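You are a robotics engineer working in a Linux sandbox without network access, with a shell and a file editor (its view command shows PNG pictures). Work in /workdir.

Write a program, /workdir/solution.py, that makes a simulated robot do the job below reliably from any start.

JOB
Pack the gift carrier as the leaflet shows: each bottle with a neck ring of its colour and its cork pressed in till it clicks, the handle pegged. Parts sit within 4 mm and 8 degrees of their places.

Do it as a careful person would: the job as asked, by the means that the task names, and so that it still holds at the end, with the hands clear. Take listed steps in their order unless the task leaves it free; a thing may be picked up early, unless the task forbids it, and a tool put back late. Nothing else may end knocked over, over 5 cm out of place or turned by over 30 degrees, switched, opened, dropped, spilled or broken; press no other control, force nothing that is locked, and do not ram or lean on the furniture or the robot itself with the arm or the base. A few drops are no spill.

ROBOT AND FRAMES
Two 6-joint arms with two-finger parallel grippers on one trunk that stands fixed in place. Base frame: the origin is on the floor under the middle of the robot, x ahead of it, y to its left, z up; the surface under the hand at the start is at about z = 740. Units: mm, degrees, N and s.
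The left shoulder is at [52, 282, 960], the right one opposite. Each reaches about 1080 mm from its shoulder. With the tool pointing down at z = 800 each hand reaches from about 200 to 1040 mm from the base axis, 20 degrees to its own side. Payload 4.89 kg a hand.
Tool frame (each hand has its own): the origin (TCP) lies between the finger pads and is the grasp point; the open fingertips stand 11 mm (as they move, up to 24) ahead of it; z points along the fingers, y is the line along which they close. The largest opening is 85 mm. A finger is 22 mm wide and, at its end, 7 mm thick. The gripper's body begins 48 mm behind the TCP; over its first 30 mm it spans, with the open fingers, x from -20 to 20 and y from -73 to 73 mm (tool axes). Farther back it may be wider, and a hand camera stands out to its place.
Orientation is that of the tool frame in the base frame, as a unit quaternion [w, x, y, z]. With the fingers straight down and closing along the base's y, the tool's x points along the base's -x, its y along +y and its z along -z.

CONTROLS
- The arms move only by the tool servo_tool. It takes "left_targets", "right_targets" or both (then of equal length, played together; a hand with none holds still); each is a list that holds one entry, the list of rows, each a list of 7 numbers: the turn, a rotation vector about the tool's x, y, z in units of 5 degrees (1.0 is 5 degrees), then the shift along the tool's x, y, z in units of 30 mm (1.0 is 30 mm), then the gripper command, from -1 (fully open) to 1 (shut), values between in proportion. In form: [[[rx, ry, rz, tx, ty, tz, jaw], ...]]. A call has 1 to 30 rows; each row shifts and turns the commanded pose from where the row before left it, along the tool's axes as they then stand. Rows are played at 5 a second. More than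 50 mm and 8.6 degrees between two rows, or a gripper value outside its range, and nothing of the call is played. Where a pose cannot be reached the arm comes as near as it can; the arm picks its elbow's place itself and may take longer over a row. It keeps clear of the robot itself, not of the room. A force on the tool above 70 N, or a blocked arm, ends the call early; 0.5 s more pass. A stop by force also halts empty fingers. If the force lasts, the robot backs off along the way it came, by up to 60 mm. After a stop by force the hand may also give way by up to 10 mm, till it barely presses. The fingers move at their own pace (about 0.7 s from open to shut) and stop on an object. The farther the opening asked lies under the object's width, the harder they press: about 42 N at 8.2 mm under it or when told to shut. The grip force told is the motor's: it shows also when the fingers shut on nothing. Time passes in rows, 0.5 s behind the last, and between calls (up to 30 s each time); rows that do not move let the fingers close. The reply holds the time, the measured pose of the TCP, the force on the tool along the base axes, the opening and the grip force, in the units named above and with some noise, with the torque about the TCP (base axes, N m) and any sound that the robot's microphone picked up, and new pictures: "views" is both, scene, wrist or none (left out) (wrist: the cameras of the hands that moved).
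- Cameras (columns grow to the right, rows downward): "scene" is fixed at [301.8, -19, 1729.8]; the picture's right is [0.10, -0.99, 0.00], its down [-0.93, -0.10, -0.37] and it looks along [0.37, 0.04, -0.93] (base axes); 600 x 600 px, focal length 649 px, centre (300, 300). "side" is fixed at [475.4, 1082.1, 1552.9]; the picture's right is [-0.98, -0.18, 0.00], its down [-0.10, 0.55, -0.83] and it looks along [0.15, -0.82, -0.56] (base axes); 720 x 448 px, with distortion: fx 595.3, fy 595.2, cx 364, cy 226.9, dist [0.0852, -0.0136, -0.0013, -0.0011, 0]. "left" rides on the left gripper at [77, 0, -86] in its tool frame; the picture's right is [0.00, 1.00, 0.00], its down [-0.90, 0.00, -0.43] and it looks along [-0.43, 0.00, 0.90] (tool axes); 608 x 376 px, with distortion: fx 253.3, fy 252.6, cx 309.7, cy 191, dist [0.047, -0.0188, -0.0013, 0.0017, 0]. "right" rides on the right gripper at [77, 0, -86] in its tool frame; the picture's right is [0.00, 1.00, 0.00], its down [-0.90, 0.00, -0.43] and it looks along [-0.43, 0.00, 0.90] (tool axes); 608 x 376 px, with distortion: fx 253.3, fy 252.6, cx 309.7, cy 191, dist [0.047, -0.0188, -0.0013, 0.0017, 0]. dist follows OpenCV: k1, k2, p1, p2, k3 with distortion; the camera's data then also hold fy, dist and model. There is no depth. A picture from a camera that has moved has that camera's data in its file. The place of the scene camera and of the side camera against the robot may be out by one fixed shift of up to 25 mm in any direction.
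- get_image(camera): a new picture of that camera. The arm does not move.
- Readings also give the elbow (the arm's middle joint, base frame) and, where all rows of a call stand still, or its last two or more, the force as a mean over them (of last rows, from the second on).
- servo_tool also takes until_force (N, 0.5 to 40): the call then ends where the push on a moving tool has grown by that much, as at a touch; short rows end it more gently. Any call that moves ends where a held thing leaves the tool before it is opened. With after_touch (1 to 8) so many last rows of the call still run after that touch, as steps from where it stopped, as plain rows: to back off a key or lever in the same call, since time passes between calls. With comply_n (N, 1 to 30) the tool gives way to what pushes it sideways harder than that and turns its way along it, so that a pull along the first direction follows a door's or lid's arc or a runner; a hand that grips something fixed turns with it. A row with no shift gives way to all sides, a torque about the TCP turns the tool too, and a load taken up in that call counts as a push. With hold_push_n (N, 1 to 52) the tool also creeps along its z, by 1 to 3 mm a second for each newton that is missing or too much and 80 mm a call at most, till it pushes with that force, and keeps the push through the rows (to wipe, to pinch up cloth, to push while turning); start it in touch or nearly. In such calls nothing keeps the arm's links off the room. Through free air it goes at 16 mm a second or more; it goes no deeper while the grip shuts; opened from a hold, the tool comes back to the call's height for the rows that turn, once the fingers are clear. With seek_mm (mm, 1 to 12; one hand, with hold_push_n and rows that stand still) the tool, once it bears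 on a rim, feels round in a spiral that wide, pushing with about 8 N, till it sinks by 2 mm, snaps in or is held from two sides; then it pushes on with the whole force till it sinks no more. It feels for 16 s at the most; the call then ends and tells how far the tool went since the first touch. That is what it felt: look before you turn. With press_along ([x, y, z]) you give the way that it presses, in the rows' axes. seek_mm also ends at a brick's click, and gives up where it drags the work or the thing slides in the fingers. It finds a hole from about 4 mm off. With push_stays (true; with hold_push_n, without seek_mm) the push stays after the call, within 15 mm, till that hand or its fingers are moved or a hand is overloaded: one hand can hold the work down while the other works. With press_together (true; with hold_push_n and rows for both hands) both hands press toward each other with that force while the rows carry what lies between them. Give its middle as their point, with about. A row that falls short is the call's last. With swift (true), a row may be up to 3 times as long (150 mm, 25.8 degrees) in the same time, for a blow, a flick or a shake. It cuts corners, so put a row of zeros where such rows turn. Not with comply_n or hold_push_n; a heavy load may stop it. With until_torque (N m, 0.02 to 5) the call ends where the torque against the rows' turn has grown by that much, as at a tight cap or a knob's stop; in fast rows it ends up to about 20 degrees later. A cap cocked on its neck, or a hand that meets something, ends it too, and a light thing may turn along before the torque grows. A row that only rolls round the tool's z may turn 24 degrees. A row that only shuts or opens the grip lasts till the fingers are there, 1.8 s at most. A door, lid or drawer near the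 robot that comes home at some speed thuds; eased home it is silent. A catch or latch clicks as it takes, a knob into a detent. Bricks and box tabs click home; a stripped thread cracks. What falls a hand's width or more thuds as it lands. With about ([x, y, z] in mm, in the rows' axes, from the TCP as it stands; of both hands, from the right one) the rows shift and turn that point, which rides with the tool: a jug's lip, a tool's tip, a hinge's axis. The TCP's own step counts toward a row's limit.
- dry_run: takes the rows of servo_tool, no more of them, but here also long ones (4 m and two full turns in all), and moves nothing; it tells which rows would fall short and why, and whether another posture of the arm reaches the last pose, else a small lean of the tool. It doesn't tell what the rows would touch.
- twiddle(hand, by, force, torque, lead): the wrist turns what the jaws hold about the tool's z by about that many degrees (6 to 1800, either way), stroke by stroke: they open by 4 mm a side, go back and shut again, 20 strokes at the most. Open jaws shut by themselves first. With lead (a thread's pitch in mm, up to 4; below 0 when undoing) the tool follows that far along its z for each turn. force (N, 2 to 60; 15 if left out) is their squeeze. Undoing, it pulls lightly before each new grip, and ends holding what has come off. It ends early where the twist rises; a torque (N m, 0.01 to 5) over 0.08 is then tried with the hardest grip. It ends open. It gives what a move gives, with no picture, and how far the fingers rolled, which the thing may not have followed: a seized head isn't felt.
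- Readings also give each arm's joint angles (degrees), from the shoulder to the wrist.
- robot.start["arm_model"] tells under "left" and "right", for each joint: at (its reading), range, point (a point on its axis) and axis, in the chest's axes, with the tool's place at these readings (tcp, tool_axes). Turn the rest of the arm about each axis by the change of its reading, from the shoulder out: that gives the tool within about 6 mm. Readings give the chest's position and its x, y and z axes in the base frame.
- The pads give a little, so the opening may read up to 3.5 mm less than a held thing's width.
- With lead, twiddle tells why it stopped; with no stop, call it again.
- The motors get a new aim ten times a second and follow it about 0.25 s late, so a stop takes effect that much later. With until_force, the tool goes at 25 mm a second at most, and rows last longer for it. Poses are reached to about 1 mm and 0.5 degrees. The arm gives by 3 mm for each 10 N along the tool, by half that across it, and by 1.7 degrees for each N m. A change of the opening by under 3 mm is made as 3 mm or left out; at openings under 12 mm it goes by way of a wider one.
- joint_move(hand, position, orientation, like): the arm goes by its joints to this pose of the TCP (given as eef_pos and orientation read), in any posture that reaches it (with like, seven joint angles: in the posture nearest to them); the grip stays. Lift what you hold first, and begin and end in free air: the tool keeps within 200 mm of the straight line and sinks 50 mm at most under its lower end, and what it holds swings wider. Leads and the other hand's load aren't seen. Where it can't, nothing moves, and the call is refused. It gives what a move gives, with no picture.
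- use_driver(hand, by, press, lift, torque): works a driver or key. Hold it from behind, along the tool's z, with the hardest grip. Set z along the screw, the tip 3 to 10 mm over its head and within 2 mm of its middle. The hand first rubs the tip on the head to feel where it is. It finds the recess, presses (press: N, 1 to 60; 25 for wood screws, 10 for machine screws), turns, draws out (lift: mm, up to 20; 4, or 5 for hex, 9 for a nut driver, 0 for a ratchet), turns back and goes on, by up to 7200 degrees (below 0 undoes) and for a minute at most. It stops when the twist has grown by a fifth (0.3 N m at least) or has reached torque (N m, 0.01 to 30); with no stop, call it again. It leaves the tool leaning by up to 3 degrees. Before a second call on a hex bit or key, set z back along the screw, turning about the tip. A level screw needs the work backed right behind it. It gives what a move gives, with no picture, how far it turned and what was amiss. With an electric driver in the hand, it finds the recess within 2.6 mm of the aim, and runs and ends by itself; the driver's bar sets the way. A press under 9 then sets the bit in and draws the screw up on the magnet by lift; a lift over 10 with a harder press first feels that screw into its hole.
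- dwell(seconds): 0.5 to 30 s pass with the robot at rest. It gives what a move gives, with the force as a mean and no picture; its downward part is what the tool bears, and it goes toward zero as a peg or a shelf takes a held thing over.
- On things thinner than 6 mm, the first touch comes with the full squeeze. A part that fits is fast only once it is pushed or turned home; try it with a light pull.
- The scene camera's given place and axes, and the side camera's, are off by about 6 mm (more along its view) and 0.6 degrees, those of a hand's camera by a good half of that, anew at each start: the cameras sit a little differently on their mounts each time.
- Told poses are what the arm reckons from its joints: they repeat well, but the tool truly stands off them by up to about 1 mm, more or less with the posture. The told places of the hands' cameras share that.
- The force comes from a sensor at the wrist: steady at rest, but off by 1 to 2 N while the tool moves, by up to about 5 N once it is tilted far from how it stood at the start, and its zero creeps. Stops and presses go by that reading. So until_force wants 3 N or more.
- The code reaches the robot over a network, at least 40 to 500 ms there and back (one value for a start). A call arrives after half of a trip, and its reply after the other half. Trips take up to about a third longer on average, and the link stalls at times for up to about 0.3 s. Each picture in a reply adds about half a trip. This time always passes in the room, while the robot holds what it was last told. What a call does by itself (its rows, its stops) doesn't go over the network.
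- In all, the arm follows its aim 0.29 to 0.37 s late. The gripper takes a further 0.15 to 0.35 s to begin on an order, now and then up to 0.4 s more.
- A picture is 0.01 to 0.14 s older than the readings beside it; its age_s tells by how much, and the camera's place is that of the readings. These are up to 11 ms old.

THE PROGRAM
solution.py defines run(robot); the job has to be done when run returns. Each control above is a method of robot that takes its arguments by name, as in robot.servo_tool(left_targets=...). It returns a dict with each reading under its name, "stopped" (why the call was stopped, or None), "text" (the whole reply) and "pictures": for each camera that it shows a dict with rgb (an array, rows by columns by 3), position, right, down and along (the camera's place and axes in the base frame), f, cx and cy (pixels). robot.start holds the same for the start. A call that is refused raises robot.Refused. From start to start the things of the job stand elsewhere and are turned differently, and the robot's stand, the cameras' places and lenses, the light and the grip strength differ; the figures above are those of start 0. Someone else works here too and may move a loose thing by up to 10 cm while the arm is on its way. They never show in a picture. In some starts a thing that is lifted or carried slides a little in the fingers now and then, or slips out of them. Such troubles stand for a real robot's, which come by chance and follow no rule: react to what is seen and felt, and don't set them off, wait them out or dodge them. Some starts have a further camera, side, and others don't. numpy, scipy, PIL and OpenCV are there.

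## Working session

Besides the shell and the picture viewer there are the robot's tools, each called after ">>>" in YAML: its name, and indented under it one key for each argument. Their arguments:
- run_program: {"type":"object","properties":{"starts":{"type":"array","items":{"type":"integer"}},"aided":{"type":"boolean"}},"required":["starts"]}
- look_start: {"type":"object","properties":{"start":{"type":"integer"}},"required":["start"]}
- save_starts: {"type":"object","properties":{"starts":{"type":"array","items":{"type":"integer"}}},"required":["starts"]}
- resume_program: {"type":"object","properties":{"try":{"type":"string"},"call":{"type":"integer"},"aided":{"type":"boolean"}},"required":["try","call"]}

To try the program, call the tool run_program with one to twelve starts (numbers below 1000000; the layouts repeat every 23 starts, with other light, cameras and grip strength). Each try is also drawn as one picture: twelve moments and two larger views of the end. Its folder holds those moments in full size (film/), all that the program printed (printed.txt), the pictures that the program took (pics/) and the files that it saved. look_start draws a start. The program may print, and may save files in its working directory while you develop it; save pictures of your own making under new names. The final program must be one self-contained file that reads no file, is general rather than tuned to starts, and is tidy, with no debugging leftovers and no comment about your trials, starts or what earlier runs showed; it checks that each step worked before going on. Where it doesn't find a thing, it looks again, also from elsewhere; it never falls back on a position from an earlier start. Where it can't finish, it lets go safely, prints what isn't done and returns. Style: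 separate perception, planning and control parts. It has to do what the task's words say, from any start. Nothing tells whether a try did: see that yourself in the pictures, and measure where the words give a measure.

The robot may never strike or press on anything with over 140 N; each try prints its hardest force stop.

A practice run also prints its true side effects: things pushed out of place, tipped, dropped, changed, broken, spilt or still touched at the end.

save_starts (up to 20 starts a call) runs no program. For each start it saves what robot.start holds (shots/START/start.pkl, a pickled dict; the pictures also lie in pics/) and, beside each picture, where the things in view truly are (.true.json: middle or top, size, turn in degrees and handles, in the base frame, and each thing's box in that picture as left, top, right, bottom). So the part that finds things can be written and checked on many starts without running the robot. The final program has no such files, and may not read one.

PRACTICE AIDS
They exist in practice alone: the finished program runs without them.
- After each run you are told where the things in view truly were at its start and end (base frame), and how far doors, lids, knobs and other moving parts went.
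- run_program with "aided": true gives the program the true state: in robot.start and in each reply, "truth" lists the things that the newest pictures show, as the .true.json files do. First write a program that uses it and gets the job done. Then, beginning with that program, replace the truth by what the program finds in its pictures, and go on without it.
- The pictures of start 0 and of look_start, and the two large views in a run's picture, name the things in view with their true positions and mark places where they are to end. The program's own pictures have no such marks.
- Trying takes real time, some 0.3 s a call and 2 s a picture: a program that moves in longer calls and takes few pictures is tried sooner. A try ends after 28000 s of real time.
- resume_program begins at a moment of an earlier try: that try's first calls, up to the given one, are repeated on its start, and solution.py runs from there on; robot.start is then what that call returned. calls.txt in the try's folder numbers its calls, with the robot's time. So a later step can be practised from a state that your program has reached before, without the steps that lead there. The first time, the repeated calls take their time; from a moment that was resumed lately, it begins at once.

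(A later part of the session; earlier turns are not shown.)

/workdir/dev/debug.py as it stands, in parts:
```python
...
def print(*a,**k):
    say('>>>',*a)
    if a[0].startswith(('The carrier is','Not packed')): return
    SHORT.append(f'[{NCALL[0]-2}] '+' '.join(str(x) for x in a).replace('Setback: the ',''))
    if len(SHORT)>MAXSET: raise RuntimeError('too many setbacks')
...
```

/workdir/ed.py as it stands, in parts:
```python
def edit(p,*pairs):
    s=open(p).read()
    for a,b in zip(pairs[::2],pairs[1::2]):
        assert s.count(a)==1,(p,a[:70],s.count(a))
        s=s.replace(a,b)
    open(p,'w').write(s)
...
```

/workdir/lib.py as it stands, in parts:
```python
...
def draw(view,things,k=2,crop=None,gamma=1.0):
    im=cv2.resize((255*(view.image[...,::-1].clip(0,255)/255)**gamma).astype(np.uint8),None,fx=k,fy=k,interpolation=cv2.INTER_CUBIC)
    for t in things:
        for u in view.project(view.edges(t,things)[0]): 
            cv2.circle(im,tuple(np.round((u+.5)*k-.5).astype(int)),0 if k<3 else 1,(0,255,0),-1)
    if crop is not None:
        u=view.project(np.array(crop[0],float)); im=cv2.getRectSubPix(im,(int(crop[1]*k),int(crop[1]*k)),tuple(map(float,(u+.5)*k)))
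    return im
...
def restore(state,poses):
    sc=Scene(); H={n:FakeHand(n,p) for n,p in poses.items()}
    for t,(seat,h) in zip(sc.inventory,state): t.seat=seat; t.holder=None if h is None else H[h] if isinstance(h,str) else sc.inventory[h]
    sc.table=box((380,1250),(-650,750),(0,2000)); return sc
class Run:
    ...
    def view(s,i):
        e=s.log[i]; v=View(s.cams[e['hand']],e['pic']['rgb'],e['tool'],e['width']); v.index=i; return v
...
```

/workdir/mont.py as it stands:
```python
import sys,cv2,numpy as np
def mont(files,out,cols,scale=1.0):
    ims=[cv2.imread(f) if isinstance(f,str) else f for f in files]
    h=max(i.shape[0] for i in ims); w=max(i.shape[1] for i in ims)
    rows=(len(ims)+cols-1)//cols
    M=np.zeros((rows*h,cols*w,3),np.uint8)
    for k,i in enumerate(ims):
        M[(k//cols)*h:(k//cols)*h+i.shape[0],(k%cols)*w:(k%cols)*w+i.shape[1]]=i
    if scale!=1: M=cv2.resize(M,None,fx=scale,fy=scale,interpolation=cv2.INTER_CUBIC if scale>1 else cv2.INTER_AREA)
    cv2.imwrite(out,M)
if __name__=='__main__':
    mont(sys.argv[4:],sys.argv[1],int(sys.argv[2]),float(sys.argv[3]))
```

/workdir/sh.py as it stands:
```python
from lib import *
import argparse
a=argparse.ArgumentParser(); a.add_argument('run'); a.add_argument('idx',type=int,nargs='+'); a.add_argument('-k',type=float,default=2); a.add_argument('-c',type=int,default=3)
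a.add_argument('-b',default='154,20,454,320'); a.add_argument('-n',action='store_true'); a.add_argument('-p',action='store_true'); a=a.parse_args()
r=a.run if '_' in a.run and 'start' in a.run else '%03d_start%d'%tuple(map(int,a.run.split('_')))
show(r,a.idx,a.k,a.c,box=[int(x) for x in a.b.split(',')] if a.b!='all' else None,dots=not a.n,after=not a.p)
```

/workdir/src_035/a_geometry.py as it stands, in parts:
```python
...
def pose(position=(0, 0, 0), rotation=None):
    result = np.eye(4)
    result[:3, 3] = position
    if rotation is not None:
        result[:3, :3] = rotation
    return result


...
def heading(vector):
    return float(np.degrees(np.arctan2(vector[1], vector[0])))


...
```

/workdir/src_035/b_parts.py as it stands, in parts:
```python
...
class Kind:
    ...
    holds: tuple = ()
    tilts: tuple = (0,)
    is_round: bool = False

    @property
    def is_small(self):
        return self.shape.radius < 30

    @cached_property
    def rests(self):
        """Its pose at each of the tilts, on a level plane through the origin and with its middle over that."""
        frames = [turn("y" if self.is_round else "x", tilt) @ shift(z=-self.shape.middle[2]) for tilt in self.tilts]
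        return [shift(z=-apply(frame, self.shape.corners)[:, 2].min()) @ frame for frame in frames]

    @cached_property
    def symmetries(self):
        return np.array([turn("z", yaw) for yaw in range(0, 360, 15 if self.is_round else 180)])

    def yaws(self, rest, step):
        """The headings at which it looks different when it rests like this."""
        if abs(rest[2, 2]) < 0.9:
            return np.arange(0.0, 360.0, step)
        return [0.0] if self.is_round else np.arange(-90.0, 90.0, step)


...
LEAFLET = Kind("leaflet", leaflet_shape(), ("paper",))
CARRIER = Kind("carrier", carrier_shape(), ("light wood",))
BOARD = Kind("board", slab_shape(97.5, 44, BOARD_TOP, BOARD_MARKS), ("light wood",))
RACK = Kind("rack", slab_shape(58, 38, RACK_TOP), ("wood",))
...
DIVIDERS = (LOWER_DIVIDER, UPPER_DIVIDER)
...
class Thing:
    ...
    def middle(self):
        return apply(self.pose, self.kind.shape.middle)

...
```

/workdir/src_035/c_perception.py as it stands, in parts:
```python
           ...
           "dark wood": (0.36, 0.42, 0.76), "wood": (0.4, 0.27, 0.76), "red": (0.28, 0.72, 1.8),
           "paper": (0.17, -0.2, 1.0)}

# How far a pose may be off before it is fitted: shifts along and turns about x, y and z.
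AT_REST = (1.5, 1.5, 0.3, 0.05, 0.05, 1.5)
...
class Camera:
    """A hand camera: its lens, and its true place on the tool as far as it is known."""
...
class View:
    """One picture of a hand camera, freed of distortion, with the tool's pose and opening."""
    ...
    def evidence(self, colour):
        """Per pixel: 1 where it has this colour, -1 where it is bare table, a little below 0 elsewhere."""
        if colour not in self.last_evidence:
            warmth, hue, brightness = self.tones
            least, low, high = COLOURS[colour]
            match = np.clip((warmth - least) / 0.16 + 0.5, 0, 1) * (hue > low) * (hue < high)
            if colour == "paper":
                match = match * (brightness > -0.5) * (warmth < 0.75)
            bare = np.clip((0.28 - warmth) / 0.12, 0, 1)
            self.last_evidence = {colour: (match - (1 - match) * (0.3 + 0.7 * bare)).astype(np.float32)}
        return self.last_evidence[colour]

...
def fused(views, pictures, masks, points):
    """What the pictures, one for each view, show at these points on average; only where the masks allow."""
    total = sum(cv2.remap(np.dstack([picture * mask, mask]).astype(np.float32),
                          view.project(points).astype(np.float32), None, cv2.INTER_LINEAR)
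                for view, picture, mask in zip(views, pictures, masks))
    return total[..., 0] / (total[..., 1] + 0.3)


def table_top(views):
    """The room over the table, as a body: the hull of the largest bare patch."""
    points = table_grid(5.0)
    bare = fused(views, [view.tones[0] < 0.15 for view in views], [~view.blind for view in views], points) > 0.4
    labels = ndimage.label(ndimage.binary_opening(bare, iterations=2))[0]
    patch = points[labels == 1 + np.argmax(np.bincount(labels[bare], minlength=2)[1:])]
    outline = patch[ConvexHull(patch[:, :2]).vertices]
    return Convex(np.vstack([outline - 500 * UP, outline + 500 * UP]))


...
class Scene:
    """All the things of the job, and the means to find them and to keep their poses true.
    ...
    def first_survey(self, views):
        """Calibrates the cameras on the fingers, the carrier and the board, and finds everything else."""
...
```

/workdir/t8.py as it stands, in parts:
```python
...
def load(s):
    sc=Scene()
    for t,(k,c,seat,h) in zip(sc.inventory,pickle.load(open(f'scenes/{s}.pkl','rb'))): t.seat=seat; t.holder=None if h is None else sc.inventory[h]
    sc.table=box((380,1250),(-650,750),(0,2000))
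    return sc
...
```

```bash
cd /workdir && sed -n 340,650p src/d_planning.py; cat lib.py; cat dev/debug.py
```

```text
class Leg:
    """One hand carries the thing with one grip, given as it is turned on the thing at either end.

    The fingers come down open by gap; lift and hover are the heights over the two ends from which the hand looks first.
    """
    cost: float
    hand: str
    width: float
    gap: float
    end: Station
    take: np.ndarray
    lift: float
    leave: np.ndarray
    hover: float


def best_leg(start, end, limit=np.inf):
    best = None
    for grip in grips(start.kind):
        if grip.cost >= limit:
            break
        if start.known.get(grip) == {}:
            continue
        for hand, (leave_cost, *leaving) in end.stances(grip).items():
            if grip.cost + leave_cost < limit and hand in start.stances(grip):
                take_cost, *taking = start.stances(grip)[hand]
                if grip.cost + take_cost + leave_cost < limit:
                    limit = grip.cost + take_cost + leave_cost
                    best = Leg(limit, hand, grip.width, start.gap, end, *taking, *leaving)
    return best


def plan_legs(start, goals, stops):
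    """The cheapest chain of legs from the start to one of the goals, by way of the stops if need be."""
    best, limit = None, np.inf
    chains = {start: (0.0, [])}
    for _ in range(MOST_LEGS):
        for (station, (cost, legs)), goal in itertools.product(chains.items(), goals):
            leg = best_leg(station, goal, limit - cost - goal.cost)
            if leg:
                best, limit = legs + [leg], cost + leg.cost + goal.cost
        longer = {}
        for station, (cost, legs) in chains.items():
            for stop in stops() if limit > cost + REGRIP_COST + 2 else ():
                known = longer.get(stop.for_taking, (np.inf,))[0]
                leg = best_leg(station, stop, min(limit, known) - cost - stop.cost - 2)
                if leg:
                    longer[stop.for_taking] = (cost + leg.cost + stop.cost, legs + [leg])
        chains = longer
    return best


def spare_seats(thing, scene):
    """The free slots of the rack or holes of the board that take this part, as (holder, seat on it)."""
    holder, seats = scene.rack if thing.kind in DIVIDERS else scene.board, SPARE_SEATS.get(thing.kind, [])
    if thing.kind in DIVIDERS and abs(thing.pose[2, 1]) > 0.3:
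        seats = [seat @ shift(z=47.5) @ turn("y", tilt) @ shift(z=-26) for seat in seats for tilt in (90, -90)] + seats
    taken = [apply(other.seat, other.kind.shape.middle) for other in scene.without(thing) if other.holder is holder]
    return [(holder, seat) for seat in seats if holder.is_found
            and all(np.linalg.norm(apply(seat, thing.kind.shape.middle)[:2] - spot[:2]) > 20 for spot in taken)]


def stopping_places(thing, scene, terrain, drop=0.0):
    """Free places at which the thing can be set down to take it anew, with another grip or the other hand."""
    kind, stations = thing.kind, []

    def add(place, entry, holder=None, cost=0.0, least_drop=0.0):
        stations.append(Station(kind, [raised(place, entry), place], terrain, RELEASE_GAP, REGRIP_COST + cost, holder,
                                max(drop, least_drop)))

    for holder, seat in spare_seats(thing, scene):
        add(holder.pose @ seat, 21, holder)
    for spot in free_spots(kind, scene, terrain):
        for yaw in kind.yaws(kind.rests[0], 60) if kind not in DIVIDERS else ():
            add(shift(*spot, TABLE) @ turn("z", yaw), 16, cost=3.0 if kind in (CORK, PEG) else 0.0)
        for yaw in range(0, 360, 60) if thing.pose[2, 2] < 0.9 and 90 in kind.tilts else ():
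            lying = kind.rests[kind.tilts.index(90)]
            add(shift(*spot, TABLE) @ turn("z", yaw) @ lying, 16, least_drop=kind.is_small * (16 - lying[2, 3]))
    return stations


def free_spots(kind, scene, terrain):
    """Up to three roomy spots on the table that both hands reach well."""
    room = ndimage.distance_transform_edt(terrain.maps[0][::10, ::10] < TABLE + 3) * 10
    spots = np.stack(np.indices(room.shape), axis=-1) * 10.0 + terrain.ORIGIN
    farthest = np.max([np.linalg.norm(spots - arm.shoulder[:2], axis=-1) for arm in ARMS.values()], axis=0)
    merit = np.minimum(room - kind.shape.radius, 90) - 0.6 * np.abs(farthest - 680)
    edge = -scene.table.distance(np.insert(spots, 2, TABLE, axis=-1))
    merit[np.minimum(room, edge - 50) < kind.shape.radius * (0.4 if kind is BOTTLE else 1) + 22] = -np.inf
    for _ in range(3):
        spot = spots[np.unravel_index(np.argmax(merit), merit.shape)]
        if merit.max() > -np.inf:
            yield spot
        merit[np.linalg.norm(spots - spot, axis=-1) < 110] = -np.inf


# ---- Routes through free air ----

def stretch(arm, a, b):
    """Closely spaced poses from a to b; the tool turns about the vertical the way that its last joint allows."""
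    swing = wrap(heading(b[:3, 1]) - heading(a[:3, 1]))
    spins = arm.solve(np.array([a, b]))[1]
    bearings = [heading(frame[:3, 3] - arm.shoulder) for frame in (a, b)]
    swing += 360 * np.round((spins[1] - spins[0] + bearings[1] - bearings[0] - swing) / 360)
    rest = rotation_vector(inverse(a) @ turn("z", -swing) @ b)
    count = int(max(np.linalg.norm(b[:3, 3] - a[:3, 3]) / 8, abs(swing) / 3, np.linalg.norm(rest) / 2)) + 2
    shares = np.linspace(0, 1, count)[:, None]
    frames = np.tile(np.eye(4), (count, 1, 1))
    frames[:, :3, 3] = a[:3, 3] + shares * (b[:3, 3] - a[:3, 3])
    frames[:, :3, :3] = (Rotation.from_rotvec(shares * swing * UP, degrees=True).as_matrix() @ a[:3, :3]
                         @ Rotation.from_rotvec(shares * rest, degrees=True).as_matrix())
    return frames


def waypoints(arm, lows):
    """Ways between two poses to choose from: level ones, the lowest first, and then ones with a bend."""
    for level in np.arange(780, CEILING, 20):
        yield [raised(frame, max(0.0, level - frame[2, 3])) for frame in lows]
    direct, chance = stretch(arm, *lows), np.random.default_rng(0)
    for _ in range(300):
        via = direct[int(chance.uniform(0.0, 1.0) * len(direct))].copy()
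        via[:3, 3] += chance.uniform(0, 0.3) * (arm.shoulder - via[:3, 3]) + chance.uniform(-80, 80, 3)
        via[2, 3] = chance.uniform(min(frame[2, 3] for frame in lows), CEILING)
        first, last = (raised(frame, max(0.0, chance.uniform(-150, 150))) for frame in lows)
        yield [first, via, last]


def plan_route(arm, start, end, points, terrain):
    """Stretches that lead up from the start, over everything, and down to the end; None if there is no such way."""
    least = min(0.0, *arm.solve(arm.within_reach(np.array([start, end])))[0]) - 1
    for floor in (TRAVEL_HEIGHT, 135.0, 90.0, 50.0, 0.0):
        lows = [raised(frame, terrain.rise(frame, points, floor) + 0.1) for frame in (start, end)]
        for way in waypoints(arm, lows) if arm.solve(arm.within_reach(np.array(lows)))[0].min() >= least else ():
            route = [stretch(arm, a, b) for a, b in zip([start] + way, way + [end])]
            high, upright = arm.within_reach(np.concatenate(route[1:-1])), np.concatenate([route[0], route[-1]])
            if (terrain.slack(arm, high).min() >= least and np.abs(np.diff(arm.solve(high)[1])).max() < 40
                    and terrain.rise(high, points, floor).max() <= 0
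                    and terrain.crowding(arm.within_reach(upright)[arm.lean(upright) > 1], points).sum() < np.inf):
                return [frames for frames in route if max(separation(frames[0], frames[-1])) > 0.5]
    return None


# ---- What the leaflet shows ----

PACKING_ORDER = (LOWER_DIVIDER, UPPER_DIVIDER, BOTTLE, RING, CORK, BAR, PEG)
BOTTLE_CELLS = {"red": [(-CELL, CELL), (CELL, -CELL)], "yellow": [(CELL, CELL), (-CELL, -CELL)]}
ENTRY_HEIGHTS = {LOWER_DIVIDER: 52.0, UPPER_DIVIDER: 58.0, BOTTLE: 60.0, RING: 37.0, CORK: 20.0, PEG: 22.0}
SAFE_DROPS = {BOTTLE: (0, 5), RING: (0, 6, 14), CORK: (0, 6), PEG: (0, 4, 8)}
RING_SEAT, CORK_SEAT = shift(z=89.5), shift(z=106)
BAR_SEAT = shift(z=152.3)
PEG_SEATS = [shift(66 * side, 0, -3) for side in SIDES]


def ways_in(kind, seat):
    """The last stretches on which a thing can reach its seat, as lists of the poses at which to look and go on."""
    if kind is LOWER_DIVIDER:
        return [[raised(seat @ turn("z", twist), 90), raised(seat, ENTRY_HEIGHTS[kind]), seat]
                for twist in (18, -18, 35, -35)]
    if kind is BAR:
        return [[seat @ shift(side * distance) for distance in (145, 135, 126, 98, 68, 39, 29, 23)] for side in SIDES]
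    return [[raised(seat, ENTRY_HEIGHTS[kind]), seat]]


def open_seats(thing, scene):
    """The places that the leaflet shows for this part and that are still free, as (holder, seat on it)."""
    carrier, bottles = scene.carrier, scene.of(BOTTLE)
    seats = {LOWER_DIVIDER: [(carrier, shift(z=CARRIER_FLOOR))],
             UPPER_DIVIDER: [(carrier, shift(z=CARRIER_FLOOR) @ turn("z", 90))],
             BOTTLE: [(carrier, shift(x, y, CARRIER_FLOOR)) for x, y in BOTTLE_CELLS.get(thing.colour, ())],
             RING: [(bottle, RING_SEAT) for bottle in bottles if bottle.colour == thing.colour],
             CORK: [(bottle, CORK_SEAT) for bottle in bottles],
             BAR: [(carrier, BAR_SEAT)],
             PEG: [(scene.of(BAR)[0], seat) for seat in PEG_SEATS]}[thing.kind]
    taken = [other.pose for other in scene.of(thing.kind) if other.is_packed]
    return [(holder, seat) for holder, seat in seats
            if all(separation(holder.pose @ seat, frame)[0] > 20 for frame in taken)]


def seat_below(thing, scene):
    """The free seat, if any, into which a part would drop from where it is, as (holder, seat on it)."""
    for holder, seat in spare_seats(thing, scene) + (open_seats(thing, scene) if scene.carrier.is_found else []):
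        frame = holder.pose @ seat
        aside = np.linalg.norm((apply(frame, thing.kind.shape.middle) - thing.middle)[:2])
        if aside < 20 and frame[:3, 2] @ thing.pose[:3, 2] > 0.8:
            return holder, seat
    return None


def goals_for(thing, scene, terrain):
    return [Station(thing.kind, way, terrain, RELEASE_GAP, holder=holder, drop=drop)
            for drop in SAFE_DROPS.get(thing.kind, [0]) for holder, seat in open_seats(thing, scene)
            for way in ways_in(thing.kind, holder.pose @ seat)]


def plan_packing(thing, scene):
    """The legs that bring a part from where it is to one of its places in the carrier; None if there are none."""
    terrain = Terrain(scene, thing)
    goals, stops = goals_for(thing, scene, terrain), lru_cache(lambda: stopping_places(thing, scene, terrain))
    roomy, tight = (Station(thing.kind, [thing.pose], terrain, gap) for gap in (APPROACH_GAP, TIGHT_GAP))
    return plan_legs(roomy, goals, stops) or plan_legs(tight, goals, stops)


def plan_leaving(thing, scene, may_pack=True):
    """For a part in a hand, gripped as it is: the leg to its place in the carrier, or else to a stopping place."""
    terrain, hand, legs = Terrain(scene, thing), thing.holder.name, []
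    grip = Grip(inverse(thing.seat), thing.width)
    may_pack &= thing.kind.is_round or purchase(thing.kind, thing.kind.holds[0], grip.pose)[1] > 0.42
    stations = [station for drop in (0, 5, 10) for station in stopping_places(thing, scene, terrain, drop)]
    for station in stations + (goals_for(thing, scene, terrain) if may_pack else []):
        if hand in station.stances(grip):
            cost, *leaving = station.stances(grip)[hand]
            legs.append(Leg(cost + 2 * station.cost, hand, grip.width, 0.0, station, grip.pose, 0.0, *leaving))
    return min(legs, key=lambda leg: leg.cost, default=None)


def plan_setting_down(thing, scene):
    """The tool pose at which the hand and its load come lowest over a free spot.

    The tool stays tilted as it is, but a bar on its side is rolled so far that it will tip over.
    """
    hand, terrain, width = thing.holder, Terrain(scene, thing), round(thing.width)
    points = np.vstack([hand_points(width, width + RELEASE_GAP), apply(thing.seat, thing_points(thing.kind))])
    rolled = [shift(*-thing.middle[:2]) @ thing.pose @ turn("x", roll) @ inverse(thing.seat)
              for roll in ((-56, 56) if thing.is_bar_on_its_side else (0,))]
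    tools = np.array([shift(*spot) @ turn("z", yaw) @ tool for tool in rolled for yaw in range(0, 360, 30)
                      for spot in [*free_spots(thing.kind, scene, terrain), thing.middle[:2]]])
    tools = raised(tools, terrain.depths(tools, points, [0])[0].max(axis=-1) + 0.1)
    slack = np.min([terrain.slack(hand.arm, raised(tools, height)) for height in (0, TRAVEL_HEIGHT)], axis=0)
    crowding = terrain.crowding(tools, points) + terrain.crowding(backed_off(tools), points).clip(max=5)
    return tools[np.argmax(np.minimum(slack, 60) - 100 * (slack < 0) - 3 * tools[:, 2, 3] - 10 * crowding)]


def plan_looking(thing, scene, hand):
    """The tool pose, high over everything, from which the hand's camera sees most of a part."""
    above = shift(*thing.middle[:2], TABLE + TRAVEL_HEIGHT + 30)
    tools = hand.arm.within_reach(np.array([above @ turn("z", yaw) @ DOWN @ shift(-back)
                                            for yaw in range(0, 360, 30) for back in (30, 70)]))
    merits = [scene.share_open(thing, (tool @ CAMERA_MOUNT)[:3, 3]) - separation(tool, hand.aim)[1] / 1000
              for tool in tools]
    return tools[np.argmax(merits - 2.0 * (Terrain(scene).slack(hand.arm, tools) < 0))]


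def plan_centring(bar, scene):
    """The leg that slides the bar, which rests in both slots, to their middle."""
    terrain = Terrain(scene, bar)
    seat = min(scene.carrier.pose @ BAR_SEAT @ BAR.symmetries, key=lambda frame: separation(frame, bar.pose)[1])
    start, end = (Station(BAR, [frame], terrain, APPROACH_GAP, holder=scene.carrier) for frame in (bar.pose, seat))
    return best_leg(start, end)


@dataclass
class Stance:
    """How a hand works at a place: its pose against the place, its opening, and the height to come down from."""
    hand: str
    pose: np.ndarray
    opening: float
    lift: float


def best_stance(station, choices):
    """The best way to take one of these grips at the station; None if there is none."""
    options = [(grip.cost + cost, Stance(hand, choice, grip.width + station.gap, rise))
               for grip in choices for hand, (cost, choice, rise) in station.stances(grip).items()]
    return min(options, key=lambda option: option[0])[1] if options else None


def fingertips_on(spot):
    """Shut fingertips on this spot of a thing, upright or slanted, as grips."""
    return [Grip(spot @ turn("y", tilt) @ DOWN @ shift(np.sign(tilt) * (PAD_HALF_WIDTH - 1), 0, -finger_tip(0)), 0.0,
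                 abs(tilt) / 30) for tilt in range(-40, 41, 10)]


def plan_pressing(thing, scene):
    """The stance that puts shut fingertips on the middle of the thing's top."""
    tips = fingertips_on(shift(z=thing.kind.shape.corners[:, 2].max()))
    return best_stance(Station(thing.kind, [thing.pose], Terrain(scene, thing), 0.0), tips)


def plan_fishing(thing, scene):
    """A place and a stance to pinch a bar on its side by the top, or a small part from any side, like a ring."""
    if thing.is_bar_on_its_side:
        kind, place = BAR, thing.pose @ inverse(BAR_ON_ITS_SIDE)
        pinches = [Grip(shift(x, 0, 10 + finger_tip(BAR_THICKNESS)) @ DOWN, BAR_THICKNESS, abs(x) / 50)
                   for x in range(-60, 61, 15)]
    else:
        kind, place = RING, shift(*thing.middle[:2], apply(thing.pose, thing.kind.shape.corners)[:, 2].min())
        pinches = grips(RING) if thing.kind.is_small else ()
    terrain = Terrain(scene, thing)
    stances = (best_stance(Station(kind, [place], terrain, gap), pinches) for gap in (APPROACH_GAP, TIGHT_GAP))
    return next(((place, stance) for stance in stances if stance), None)


def plan_dragging(thing, scene):
    """A spot on top of a low part, a way that takes the part into the open, and a stance to drag it by that spot."""
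    terrain, points = Terrain(scene, thing), apply(thing.pose, thing_points(thing.kind))
    top, ways = points[:, 2].max(), circle(50.0, count=16)
    paths = points + np.linspace(0, 1, 11)[:, None, None] * ways[:, None, None]
    room = ndimage.distance_transform_edt(terrain.maps[0] < TABLE + 3).take(terrain.cells(paths))
    touching, last_room = (room == 0).sum(axis=2), room[:, -1].min(axis=1)
    is_open = (np.diff(touching) <= 0).all(axis=1) & (last_room > 10) & (top < TABLE + 45)
    is_open &= scene.table.distance(thing.middle + ways) < -thing.kind.shape.radius
    merits = np.minimum(last_room, 35) - 0.1 * ways[:, 0]
    for way in ways[is_open][np.argsort(-merits[is_open])]:
        for aside in (0, 3, 6):
            spot = moved(shift(*thing.middle[:2], top), aside * unit(way))
            stance = best_stance(Station(RING, [spot, moved(spot, way)], terrain, 0.0), fingertips_on(np.eye(4)))
            if stance:
                return spot, way, stance
    return None
import glob,pickle,sys,time,os
for _f in sorted(glob.glob('/workdir/src/[a-f]_*.py')): exec(compile(open(_f).read(),_f,'exec'))
from mont import mont
np.set_printoptions(precision=2,suppress=True,linewidth=200)
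def mkviews(V):
    cams={}; out=[]
    for v in V:
        h=v['hand']; p=v['pic']
        if h not in cams: cams[h]=Camera(p)
        R=Rotation.from_matrix(np.array([p['right'],p['down'],p['along']],float).T@CAMERA_MOUNT[:3,:3].T).as_matrix()
        w=View(cams[h],p['rgb'],pose(v['st'][h+'_eef_pos'],R),v['st'][h+'_gripper_width']); w.hand=h; w.tag=v['tag']; out.append(w)
    return out,cams
def draw(view,things,k=2,crop=None,gamma=1.0):
    im=cv2.resize((255*(view.image[...,::-1].clip(0,255)/255)**gamma).astype(np.uint8),None,fx=k,fy=k,interpolation=cv2.INTER_CUBIC)
    for t in things:
        for u in view.project(view.edges(t,things)[0]): 
            cv2.circle(im,tuple(np.round((u+.5)*k-.5).astype(int)),0 if k<3 else 1,(0,255,0),-1)
    if crop is not None:
        u=view.project(np.array(crop[0],float)); im=cv2.getRectSubPix(im,(int(crop[1]*k),int(crop[1]*k)),tuple(map(float,(u+.5)*k)))
    return im
class FakeHand:
    def __init__(s,name,p): s.name,s.pose=name,p
def restore(state,poses):
    sc=Scene(); H={n:FakeHand(n,p) for n,p in poses.items()}
    for t,(seat,h) in zip(sc.inventory,state): t.seat=seat; t.holder=None if h is None else H[h] if isinstance(h,str) else sc.inventory[h]
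    sc.table=box((380,1250),(-650,750),(0,2000)); return sc
class Run:
    def __init__(s,name):
        s.log,s.end=pickle.load(open(f'runs/{name}/log.pkl','rb')); s.cams={}
        for e in s.log: s.cams.setdefault(e['hand'],Camera(e['pic']))
        for e in s.log: s.cams[e['hand']].mount=e['mount']
    def view(s,i):
        e=s.log[i]; v=View(s.cams[e['hand']],e['pic']['rgb'],e['tool'],e['width']); v.index=i; return v
    def scene(s,i,after=False):
        "state when picture i was taken, or (after) when the next was"
        e=s.log[i]; return restore((s.log[i+1]['state'] if i+1<len(s.log) else s.end) if after else e['state'],e['poses'])
def show(name,idx,k=1.5,cols=2,out='v/a.png',box=None,after=True,dots=True):
    r=Run(name); o=[]
    for i in idx:
        im=draw(r.view(i),r.scene(i,after).things if dots else [],k,gamma=.8)
        if box: im=im[int(box[1]*k):int(box[3]*k),int(box[0]*k):int(box[2]*k)].copy()
        cv2.putText(im,str(i),(5,20),0,.7,(0,255,255),2); o.append(im)
    mont(o,out,cols)

# ---- debug wrapper (not part of the solution) ----
import pickle,sys,traceback,time as _time,builtins
np.set_printoptions(precision=1,suppress=True,linewidth=200)
LOG=[]; JOB=[]; NCALL=[0]; LINES=[]; SHORT=[]; LAST=[None]; MAXSET=globals().get("MAXSET",9)
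def say(*a): LINES.append(' '.join(str(x) for x in a))
def print(*a,**k):
    say('>>>',*a)
    if a[0].startswith(('The carrier is','Not packed')): return
    SHORT.append(f'[{NCALL[0]-2}] '+' '.join(str(x) for x in a).replace('Setback: the ',''))
    if len(SHORT)>MAXSET: raise RuntimeError('too many setbacks')
def six(T): return np.concatenate([T[:3,3],rotation_vector(T)])
def snap():
    if not JOB: return None
    sc=JOB[0].scene
    return [(None if t.seat is None else t.seat.copy(), None if t.holder is None else t.holder.name if isinstance(t.holder,Hand) else sc.inventory.index(t.holder)) for t in sc.inventory]
def _wrap(cls,name,after=None,before=None):
    if not hasattr(cls,name): return
    f=getattr(cls,name)
    def g(self,*a,**k):
        c=before(self,*a,**k) if before else None
        r=f(self,*a,**k)
        if after: after(self,r,c,*a,**k)
        return r
    setattr(cls,name,g)
_wrap(Job,'__init__',lambda s,r,c,*a:JOB.append(s))
def _read(s,r,c,reply):
    NCALL[0]+=1; s.torque=np.array(reply[s.name+'_ft_torque']); s.reply=LAST[0]=reply
    extra=[l for l in reply['text'].split('\n') if not l.startswith(('left','right','time_s','chest','stopped in row'))]
    st=reply['stopped']
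    if NCALL[0]>2 and ((st and 'as was asked' not in st) or any(w in reply['text'].lower() for w in ('sound','click','thud','heard'))): say('      !',NCALL[0]-2,st and st[:150],'|',' '.join(extra)[:300],[k for k in reply if not k.startswith(('left','right','chest'))] if 'KEYS' in globals() else '')
_wrap(Hand,'read',_read)
def _look(s,v,c):
    v.index=len(LOG); v.truth=s.reply.get('truth')
    LOG.append(dict(hand=s.name,pic=s.picture,tool=v.tool,width=s.width,mount=s.camera.mount.copy(),state=snap(),call=NCALL[0]-2,truth=v.truth,poses={n:h.pose for n,h in JOB[0].hands.items()}))
_wrap(Hand,'look',_look)
def _err(t,v):
    if not v.truth or not t.is_found: return ''
    key={'handle bar':'bar','slot-up divider':'divider','slot-down divider':'divider'}.get(t.kind.name,t.kind.name)
    U=[u for u in v.truth if key in u['name'] and (key!='bottle' or 'carrier' not in u['name'])]
    if not U: return ''
    u=min(U,key=lambda u:np.linalg.norm(u['centre']-t.middle)); d=t.middle-u['centre']
    return '' if np.linalg.norm(d)>40 else f'ERR{d} tilt {u["tilt"]}/{np.degrees(np.arccos(min(1,abs(t.pose[2,2])))):.1f}'
_wrap(Hand,'feel',lambda s,r,c,T,*a,**k:say('    feel',NCALL[0]-2,'HIT' if r else 'free',s.pose[:3,3]-T[:3,3],'F',s.force,'M',(s.torque*1000).round().astype(int)))
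_wrap(Hand,'set_opening',lambda s,r,c,*a,**k:say('    open',round(s.opening),s.width,'grip',s.reply[s.name+'_finger_force'],'F',s.force) if s.opening==0 else None)
def _delta(t,c): 
    P=t.pose; return np.concatenate([t.middle-apply(c,t.kind.shape.middle),rotation_vector(P@inverse(c))])
FITS=[]; _fit=fit
def fit(group,views,others,sigmas,axes=None):
    r=_fit(group,views,others,sigmas,axes); FITS.append((r,group[0].seat.copy())); return r
FOUND=[]
_wrap(Scene,'best_pose',lambda s,r,c,*a:FOUND.append(r))
def _refit(s,r,c,t,v):
    q=('e%.2f c%.2f'%(FOUND[-1].edges,FOUND[-1].colour) if len(FOUND)>c[2] else 'unseen') if t.holder is None else ('e%.2f'%FITS[-1][0] if len(FITS)>c[1] and np.allclose(FITS[-1][1],t.seat) else 'unseen')
    say(f'    v{v.index} {t.kind.name} {"ok" if r else "GONE"}',_delta(t,c[0]),q,_err(t,v))
_wrap(Scene,'refit',_refit,lambda s,t,*a,**k:(t.pose.copy(),len(FITS),len(FOUND)))
def _inhand(s,r,c,t,v):
    if len(FITS)==c[1]: return say(f'    v{v.index} hand unseen')
    say(f'    v{v.index} hand','SLID' if r else '',six(t.seat@inverse(c[0])),'e%.2f alt %.2f'%(FITS[-2][0],FITS[-1][0]),six(FITS[-1][1]@inverse(c[0]))[[0,2,4]],'w',t.holder.width,'F',t.holder.force,_err(t,v))
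_wrap(Scene,'fit_in_hand',_inhand,lambda s,t,*a,**k:(t.seat.copy(),len(FITS)))
def _aside(s,r,c,t,v):
    v=v[0]
    say(f'    v{v.index} aside','SLID' if r else '',' '.join('e%.2f %s'%(e,six(st@inverse(c[0]))[[0,2,4]]) for e,st in (FITS[-4],FITS[-1])),_err(t,v))
_wrap(Scene,'fit_from_both_hands',_aside,lambda s,t,*a,**k:(t.seat.copy(),len(FITS)))
_wrap(Scene,'search',lambda s,r,c,views,*a:say('  search',len(views),[(str(t),np.round(t.middle).tolist(),round(t.pose[2,2],1)) if t.is_found else str(t) for t in c] if len(c)<4 else s.missing and [str(t) for t in s.missing]),lambda s,*a:s.missing)
_wrap(Hand,'push',lambda s,r,c,*a:say('    push','BLOCKED' if r else 'ok','F',s.force,'M',(s.torque*1000).round().astype(int)))
_wrap(Hand,'press_down',lambda s,r,c,*a:say('    press',r,s.heard,'F',s.force))
_wrap(Job,'press_in',None,lambda s,t:say(f'PRESS call {NCALL[0]-2}'))
_wrap(Job,'centre',lambda s,r,c,t:say('  centred',six(t.seat)),lambda s,t:say(f'CENTRE call {NCALL[0]-2}'))
def _tl(T): return '%+.0f/%.0f'%(np.degrees(np.arcsin(T[2,0])),heading(-T[:3,0]))
_wrap(Job,'take',None,lambda s,t,l:say(f'TAKE {t} {t.pose[:3,3]} call {NCALL[0]-2} t{LAST[0]["time_s"]:.0f} {l.hand} c{l.cost:.1f} {_tl(t.pose@l.take)}>{_tl(l.end.pose@l.leave)} tip',apply(l.leave,[0,0,finger_tip(l.width)])))
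_wrap(Job,'leave',None,lambda s,t,l:say(f'  LEAVE {l.end.pose[:3,3]} on {l.end.holder} call {NCALL[0]-2}'))
_wrap(Job,'release',None,lambda s,t,st:say('  reached',six(inverse(st.present_way()[-1])@t.pose),'F',t.holder.force))
_run=run
def run(robot):
    try: _run(robot)
    except Exception as e: say(traceback.format_exc()); SHORT.append(repr(e)[:200])
    open('log.txt','w').write('\n'.join(LINES)+'\n')
    builtins.print(' '.join(SHORT)[:500], '| packed', sum(t.is_packed for t in JOB[0].scene.inventory),'home',sum(t.is_home for t in JOB[0].scene.inventory))
    pickle.dump((LOG,snap()),open('log.pkl','wb'))
_wrap(Scene,'confirm_seat',lambda s,r,c,t,v:say(f'    confirm {t.kind.name} {r} share %.2f'%c[1],[round(e,2) for e,_ in FITS[c[0]:]]),lambda s,t,v:(len(FITS),v.edges(t,s.things)[2]))
```

```bash
cd /workdir && export OMP_NUM_THREADS=1 && cat > t48.py <<'E'
from lib import *
rows=[]
for d in sorted(glob.glob('runs/0*_start*/log.pkl')):
    n=d.split('/')[1]
    if int(n[:3])<25: continue
    try: log,_=pickle.load(open(d,'rb'))
    except Exception as e: continue
    if len(log)<14: continue
    for h in ('left','right'):
        P=[e['pic']['rgb'] for e in log[:14] if e['hand']==h]
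        if not P: continue
        a=np.concatenate([p.reshape(-1,3) for p in P])
        rows.append((float((a.max(1)>=250).mean()),n,h,(a>=250).mean(0).round(2),np.median(a,axis=0),np.percentile(a,75,axis=0)))
rows.sort(key=lambda r:-r[0])
for r in rows[:22]+rows[-6:]: print('%.2f'%r[0],*r[1:])
print(len(rows))
E
python3 t48.py; ls shots | wc -l; python3 sh.py 35_157 0 1 2 3 4 5 6 9 10 -k 1 -c 3 -b all -n
```

```text
0.75 035_start157 left [0.54 0.65 0.62] [252. 254. 254.] [255. 255. 255.]
0.40 035_start151 right [0.14 0.22 0.32] [192. 211. 222.] [228. 245. 253.]
0.40 034_start143 right [0.11 0.18 0.32] [183. 212. 229.] [216. 238. 253.]
0.24 032_start138 right [0.08 0.14 0.2 ] [172. 198. 205.] [208. 228. 240.]
0.23 032_start136 left [0.07 0.04 0.19] [158. 184. 203.] [189. 212. 240.]
0.20 035_start150 right [0.03 0.04 0.18] [134. 165. 192.] [168. 201. 235.]
0.15 027_start119 left [0.02 0.02 0.14] [141. 172. 207.] [161. 192. 237.]
0.12 025_start102 right [0.03 0.02 0.11] [147. 173. 194.] [178. 201. 225.]
0.11 027_start119 right [0.02 0.02 0.1 ] [138. 163. 188.] [167. 191. 221.]
0.11 027_start116 left [0.   0.   0.11] [124. 152. 171.] [159. 190. 219.]
0.10 034_start147 left [0.05 0.02 0.07] [154. 171. 188.] [180. 198. 223.]
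0.08 027_start117 left [0.03 0.   0.05] [138. 152. 149.] [177. 191. 198.]
0.08 030_start125 right [0.04 0.02 0.04] [146. 164. 176.] [181. 196. 213.]
0.07 027_start112 right [0.03 0.01 0.05] [130. 148. 164.] [162. 181. 200.]
0.06 025_start106 left [0.06 0.04 0.  ] [165. 181. 179.] [195. 209. 212.]
0.06 025_start106 right [0.06 0.03 0.02] [163. 183. 184.] [191. 204. 205.]
0.06 032_start131 right [0.06 0.   0.  ] [156. 121. 109.] [202. 156. 140.]
0.06 027_start118 left [0.06 0.02 0.  ] [152. 169. 172.] [180. 192. 199.]
0.05 025_start105 left [0.01 0.01 0.05] [144. 174. 195.] [172. 200. 226.]
0.05 027_start110 right [0.05 0.01 0.  ] [158. 159. 158.] [186. 183. 187.]
0.05 025_start104 left [0.02 0.01 0.03] [135. 147. 154.] [175. 188. 196.]
0.05 034_start140 right [0.04 0.01 0.01] [150. 156. 163.] [180. 182. 190.]
0.00 026_start64 left [0. 0. 0.] [106. 122. 133.] [126. 141. 158.]
0.00 030_start122 left [0. 0. 0.] [100. 124. 142.] [126. 146. 167.]
0.00 032_start133 left [0. 0. 0.] [112. 132. 142.] [137. 155. 171.]
0.00 033_start122 left [0. 0. 0.] [100. 124. 142.] [126. 146. 167.]
0.00 034_start146 left [0. 0. 0.] [ 96. 111. 115.] [125. 140. 149.]
0.00 034_start148 right [0. 0. 0.] [117. 134. 150.] [137. 152. 170.]
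146
40
```

View /workdir/v/a.png

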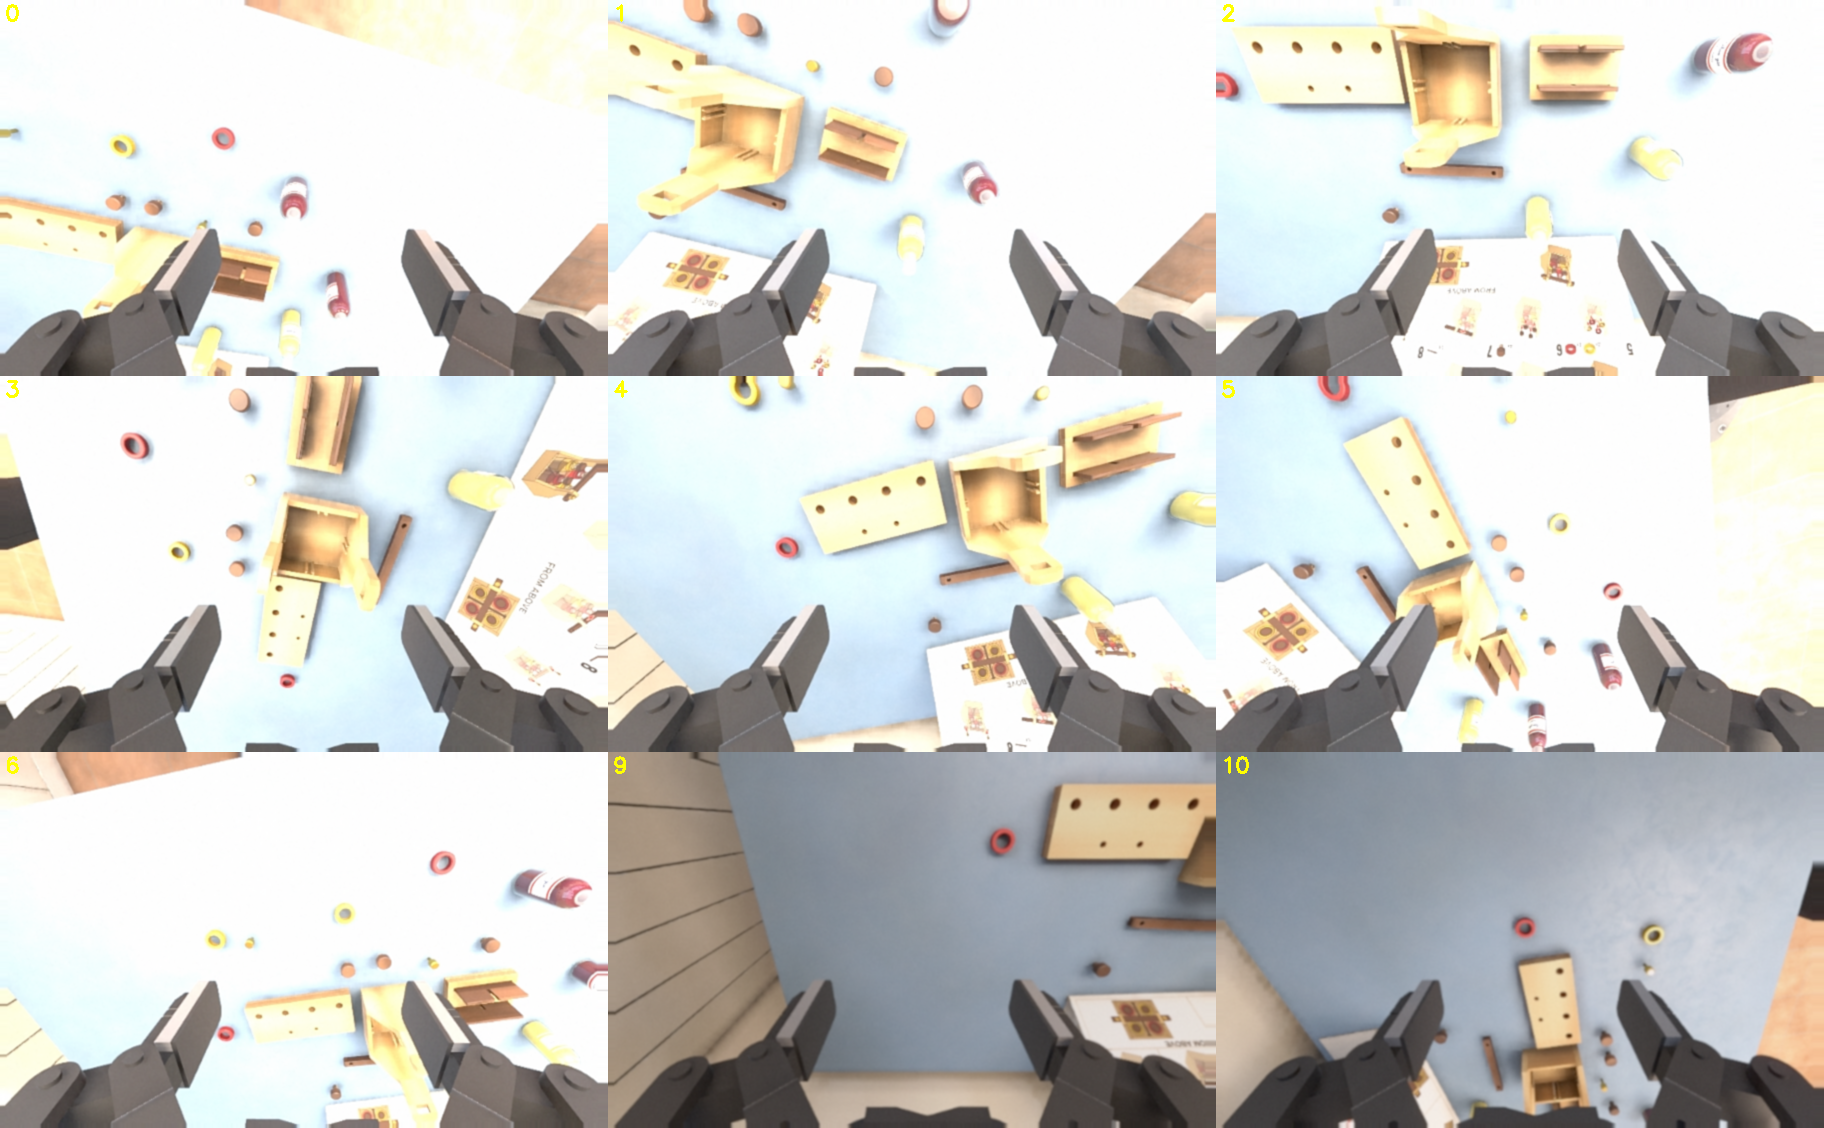

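```bash
cd /workdir && export OMP_NUM_THREADS=1 && cat ed.py && cat > t49.py <<'E'
"first survey offline: python3 t49.py gainL gainR runs..."
from lib import *
def survey(name,gains,n=14):
    log,end=pickle.load(open(glob.glob(f'runs/*{name}/log.pkl')[-1],'rb'))
    cams={}; views=[]; rng=np.random.default_rng(0)
    for e in log[:n]:
        cams.setdefault(e['hand'],Camera(e['pic']))
        rgb=(e['pic']['rgb'].astype(np.float32)*gains[e['hand']]).clip(0,255).astype(np.uint8)
        views.append(View(cams[e['hand']],rgb,e['tool'],e['width']))
    ref=restore(log[n]['state'],log[n]['poses'])
    sc=Scene(); t0=time.time(); sc.first_survey(views)
    return sc,ref,views,time.time()-t0
def compare(sc,ref):
    out=[]
    for t in sc.inventory:
        if t.kind in DIVIDERS: continue
        R=[u for u in ref.things if u.kind is t.kind and u.colour==t.colour]
        if not t.is_found: out.append(f'MISS {t}'); continue
        if not R: out.append(f'new {t} {t.middle.round()}'); continue
        u=min(R,key=lambda u:np.linalg.norm(u.middle-t.middle)); d=np.linalg.norm(u.middle-t.middle)
        if d>(12 if t.kind is LEAFLET else 2.5) or abs(u.pose[2,2]-t.pose[2,2])>.1: out.append(f'OFF {t} {d:.1f} z{t.pose[2,2]:.1f}')
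    return out
if __name__=='__main__':
    g=dict(left=float(sys.argv[1]),right=float(sys.argv[2]))
    for name in sys.argv[3:]:
        sc,ref,views,dt=survey('start'+name,g)
        c=sc.table.corners
        print(name,g,'clip %.2f %.2f'%tuple(np.mean([(v.image.max(2)>=250).mean() for v in V]) for V in (views[:7],views[7:])),'%.0fs'%dt,'table',c.min(0)[:2],c.max(0)[:2],compare(sc,ref),flush=True)
E
(python3 t49.py 1 1 157 151 143 > o1.txt 2>&1 &  python3 t49.py 1.6 1.6 152 153 154 > o2.txt 2>&1; wait); cat o1.txt o2.txt
```

```text
def edit(p,*pairs):
    s=open(p).read()
    for a,b in zip(pairs[::2],pairs[1::2]):
        assert s.count(a)==1,(p,a[:70],s.count(a))
        s=s.replace(a,b)
    open(p,'w').write(s)
def span(p,a,b,new):
    s=open(p).read(); i=s.index(a); j=s.index(b,i) if b else len(s); open(p,'w').write(s[:i]+new+s[j:])
A,B,C,D,E,F=['/workdir/src/'+n+'.py' for n in ('a_geometry','b_parts','c_perception','d_planning','e_control','f_job')]
157 {'left': 1.0, 'right': 1.0} clip 0.73 0.00 67s table [ 195. -525.] [1245.  745.] ['MISS leaflet', 'MISS red bottle', 'MISS red bottle']
151 {'left': 1.0, 'right': 1.0} clip 0.01 0.39 62s table [ 360. -570.] [1245.  745.] []
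143 {'left': 1.0, 'right': 1.0} clip 0.01 0.38 67s table [ 360. -670.] [1245.  745.] ['MISS leaflet']
152 {'left': 1.6, 'right': 1.6} clip 0.57 0.36 64s table [ 360. -670.] [1245.  745.] []
153 {'left': 1.6, 'right': 1.6} clip 0.51 0.58 64s table [ 360. -670.] [1245.  745.] []
154 {'left': 1.6, 'right': 1.6} clip 0.42 0.59 63s table [ 235. -750.] [1245.  745.] []
```

```bash
cd /workdir && export OMP_NUM_THREADS=1 && grep -n "search" runs/034_start143/log.txt | head -5; python3 - <<'E'
from ed import *
edit(C,'''    @cached_property
    def tones(self):
        """Warmth, hue and brightness of each pixel, measured against the table, which is the coolest large thing."""
        logs = np.log(self.image + 8)
        warmth = logs[..., 0] - logs[..., 2]
        table = ~self.blind & (warmth < np.percentile(warmth[~self.blind], 10) + 0.2)
        logs = logs - np.median(logs[table], axis=0)
''','''    @cached_property
    def washed_out(self):
        """The pixels that are overexposed so far that table and paper look alike."""
        return self.image[..., 2] > BRIGHTEST

    @cached_property
    def tones(self):
        """Warmth, hue and brightness of each pixel, measured against the table, which is the coolest large thing."""
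        logs = np.log(self.image + 8)
        warmth = logs[..., 0] - logs[..., 2]
        usable = ~self.blind & (self.image.max(axis=2) < BRIGHTEST)
        table = usable & (warmth < np.percentile(warmth[usable], 10 * usable.mean()) + 0.2)
        logs = logs - np.median(logs[table], axis=0)
''','''            self.last_evidence = {colour: (match - (1 - match) * (0.3 + 0.7 * bare)).astype(np.float32)}
''','''            evidence = match - (1 - match) * (0.3 + 0.7 * bare)
            evidence[self.washed_out] = 0.0 if colour == "paper" else -0.5
            self.last_evidence = {colour: evidence.astype(np.float32)}
''','''    bare = fused(views, [view.tones[0] < 0.15 for view in views], [~view.blind for view in views], points) > 0.4
''','''    pictures = [(view.tones[0] < 0.15) | view.washed_out for view in views]
    bare = fused(views, pictures, [~view.blind for view in views], points) > 0.4
''','''           "paper": (0.17, -0.2, 1.0)}
''','''           "paper": (0.17, -0.2, 1.0)}
BRIGHTEST = 250
''')
E
(python3 t49.py 1 1 157 151 143 > o1.txt 2>&1 &  python3 t49.py 2.2 2.2 152 153 154 > o2.txt 2>&1; wait); cat o1.txt o2.txt
```

```text
1:  search 14 ['leaflet', 'rack', 'red bottle', 'red bottle', 'yellow bottle', 'yellow bottle', 'handle bar', 'red ring', 'red ring', 'yellow ring', 'yellow ring', 'cork', 'cork', 'cork', 'cork', 'peg', 'peg']
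2:  search 14 ['leaflet']
3:  search 3 [('leaflet', [1143.0, 106.0, 872.0], np.float64(1.0))]
157 {'left': 1.0, 'right': 1.0} clip 0.73 0.00 64s table [ 295. -525.] [1245.  745.] ['new leaflet [1134.  223.  872.]', 'new red bottle [761. 508. 800.]', 'new red bottle [583. 385. 800.]']
151 {'left': 1.0, 'right': 1.0} clip 0.01 0.39 63s table [ 360. -570.] [1245.  745.] []
143 {'left': 1.0, 'right': 1.0} clip 0.01 0.38 72s table [ 360. -670.] [1245.  745.] ['MISS leaflet']
152 {'left': 2.2, 'right': 2.2} clip 0.81 0.81 73s table [ 150. -750.] [1245.  745.] ['OFF leaflet 378.7 z1.0', 'OFF carrier 689.8 z1.0', 'OFF board 461.8 z1.0', 'OFF rack 433.2 z1.0', 'MISS yellow bottle', 'MISS red ring', 'OFF peg 298.3 z0.3']
153 {'left': 2.2, 'right': 2.2} clip 0.77 0.84 74s table [ 150. -750.] [1245.  745.] ['OFF leaflet 191.4 z1.0', 'OFF carrier 775.3 z1.0', 'OFF board 421.8 z1.0', 'OFF rack 528.7 z1.0', 'OFF yellow bottle 98.1 z0.0', 'MISS cork', 'OFF peg 228.4 z1.0', 'OFF peg 174.2 z-1.0']
154 {'left': 2.2, 'right': 2.2} clip 0.75 0.81 75s table [ 150. -750.] [1245.  745.] ['OFF leaflet 957.6 z1.0', 'OFF board 422.6 z1.0', 'OFF rack 371.7 z1.0']
```

```bash
cd /workdir && export OMP_NUM_THREADS=1 && cat > t50.py <<'E'
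from t49 import *
name=sys.argv[1]; g=dict(left=float(sys.argv[2]),right=float(sys.argv[3]))
_bp=Scene.best_pose
def bp(s,t,f,v):
    r=_bp(s,t,f,v)
    if t.kind in (LEAFLET,CARRIER,BOARD,RACK): print(t,f[:3,3],round(heading(f[:3,0])),'->',r.pose[:3,3],round(heading(r.pose[:3,0])),'e%.2f c%.2f s%.1f'%(r.edges,r.colour,r.seen))
    return r
Scene.best_pose=bp
sc,ref,views,dt=survey('start'+name,g)
print(compare(sc,ref))
o=[]
for i in (2,3,4,9,10,11):
    v=views[i]; o.append(draw(v,sc.things,1)); e=v.evidence('paper'); o.append(cv2.cvtColor(((e+1)*127).astype(np.uint8),cv2.COLOR_GRAY2BGR))
mont(o,'v/a.png',4)
E
(python3 t50.py 143 1 1 > o1.txt 2>&1 &  python3 t49.py 2.1 1 152 153 > o2.txt 2>&1; wait); cat o1.txt o2.txt
```

```text
leaflet [1062.   78.  740.] 18 -> [1054.66   81.71  740.02] 2 e0.23 c0.35 s5.4
carrier [730.   67.5 740. ] -74 -> [730.3   66.18 739.48] -75 e0.57 c0.88 s11.8
carrier [712.5 167.5 740. ] -86 -> [702.7 168.5 739.5] -75 e0.30 c0.32 s9.1
board [ 770.  -147.5  740. ] -86 -> [ 768.76 -148.56  739.03] -88 e0.62 c0.90 s9.8
board [697.5 182.5 740. ] -86 -> [699.94 175.47 739.49] -89 e0.25 c0.69 s5.3
leaflet [1062.   78.  740.] 18 -> [1058.52   77.46  740.  ] 3 e0.24 c0.35 s5.4
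rack [695. 215. 740.] -90 -> [695.53 215.04 739.86] -90 e0.60 c0.97 s7.5
rack [1082.5  -15.   740. ] 86 -> [1082.5   -10.8   740.17] 84 e0.29 c0.66 s6.8
['MISS leaflet']
152 {'left': 2.1, 'right': 1.0} clip 0.80 0.00 71s table [ 245. -670.] [1245.  745.] ['OFF leaflet 701.0 z1.0']
153 {'left': 2.1, 'right': 1.0} clip 0.75 0.02 62s table [ 315. -670.] [1245.  745.] ['MISS leaflet']
```

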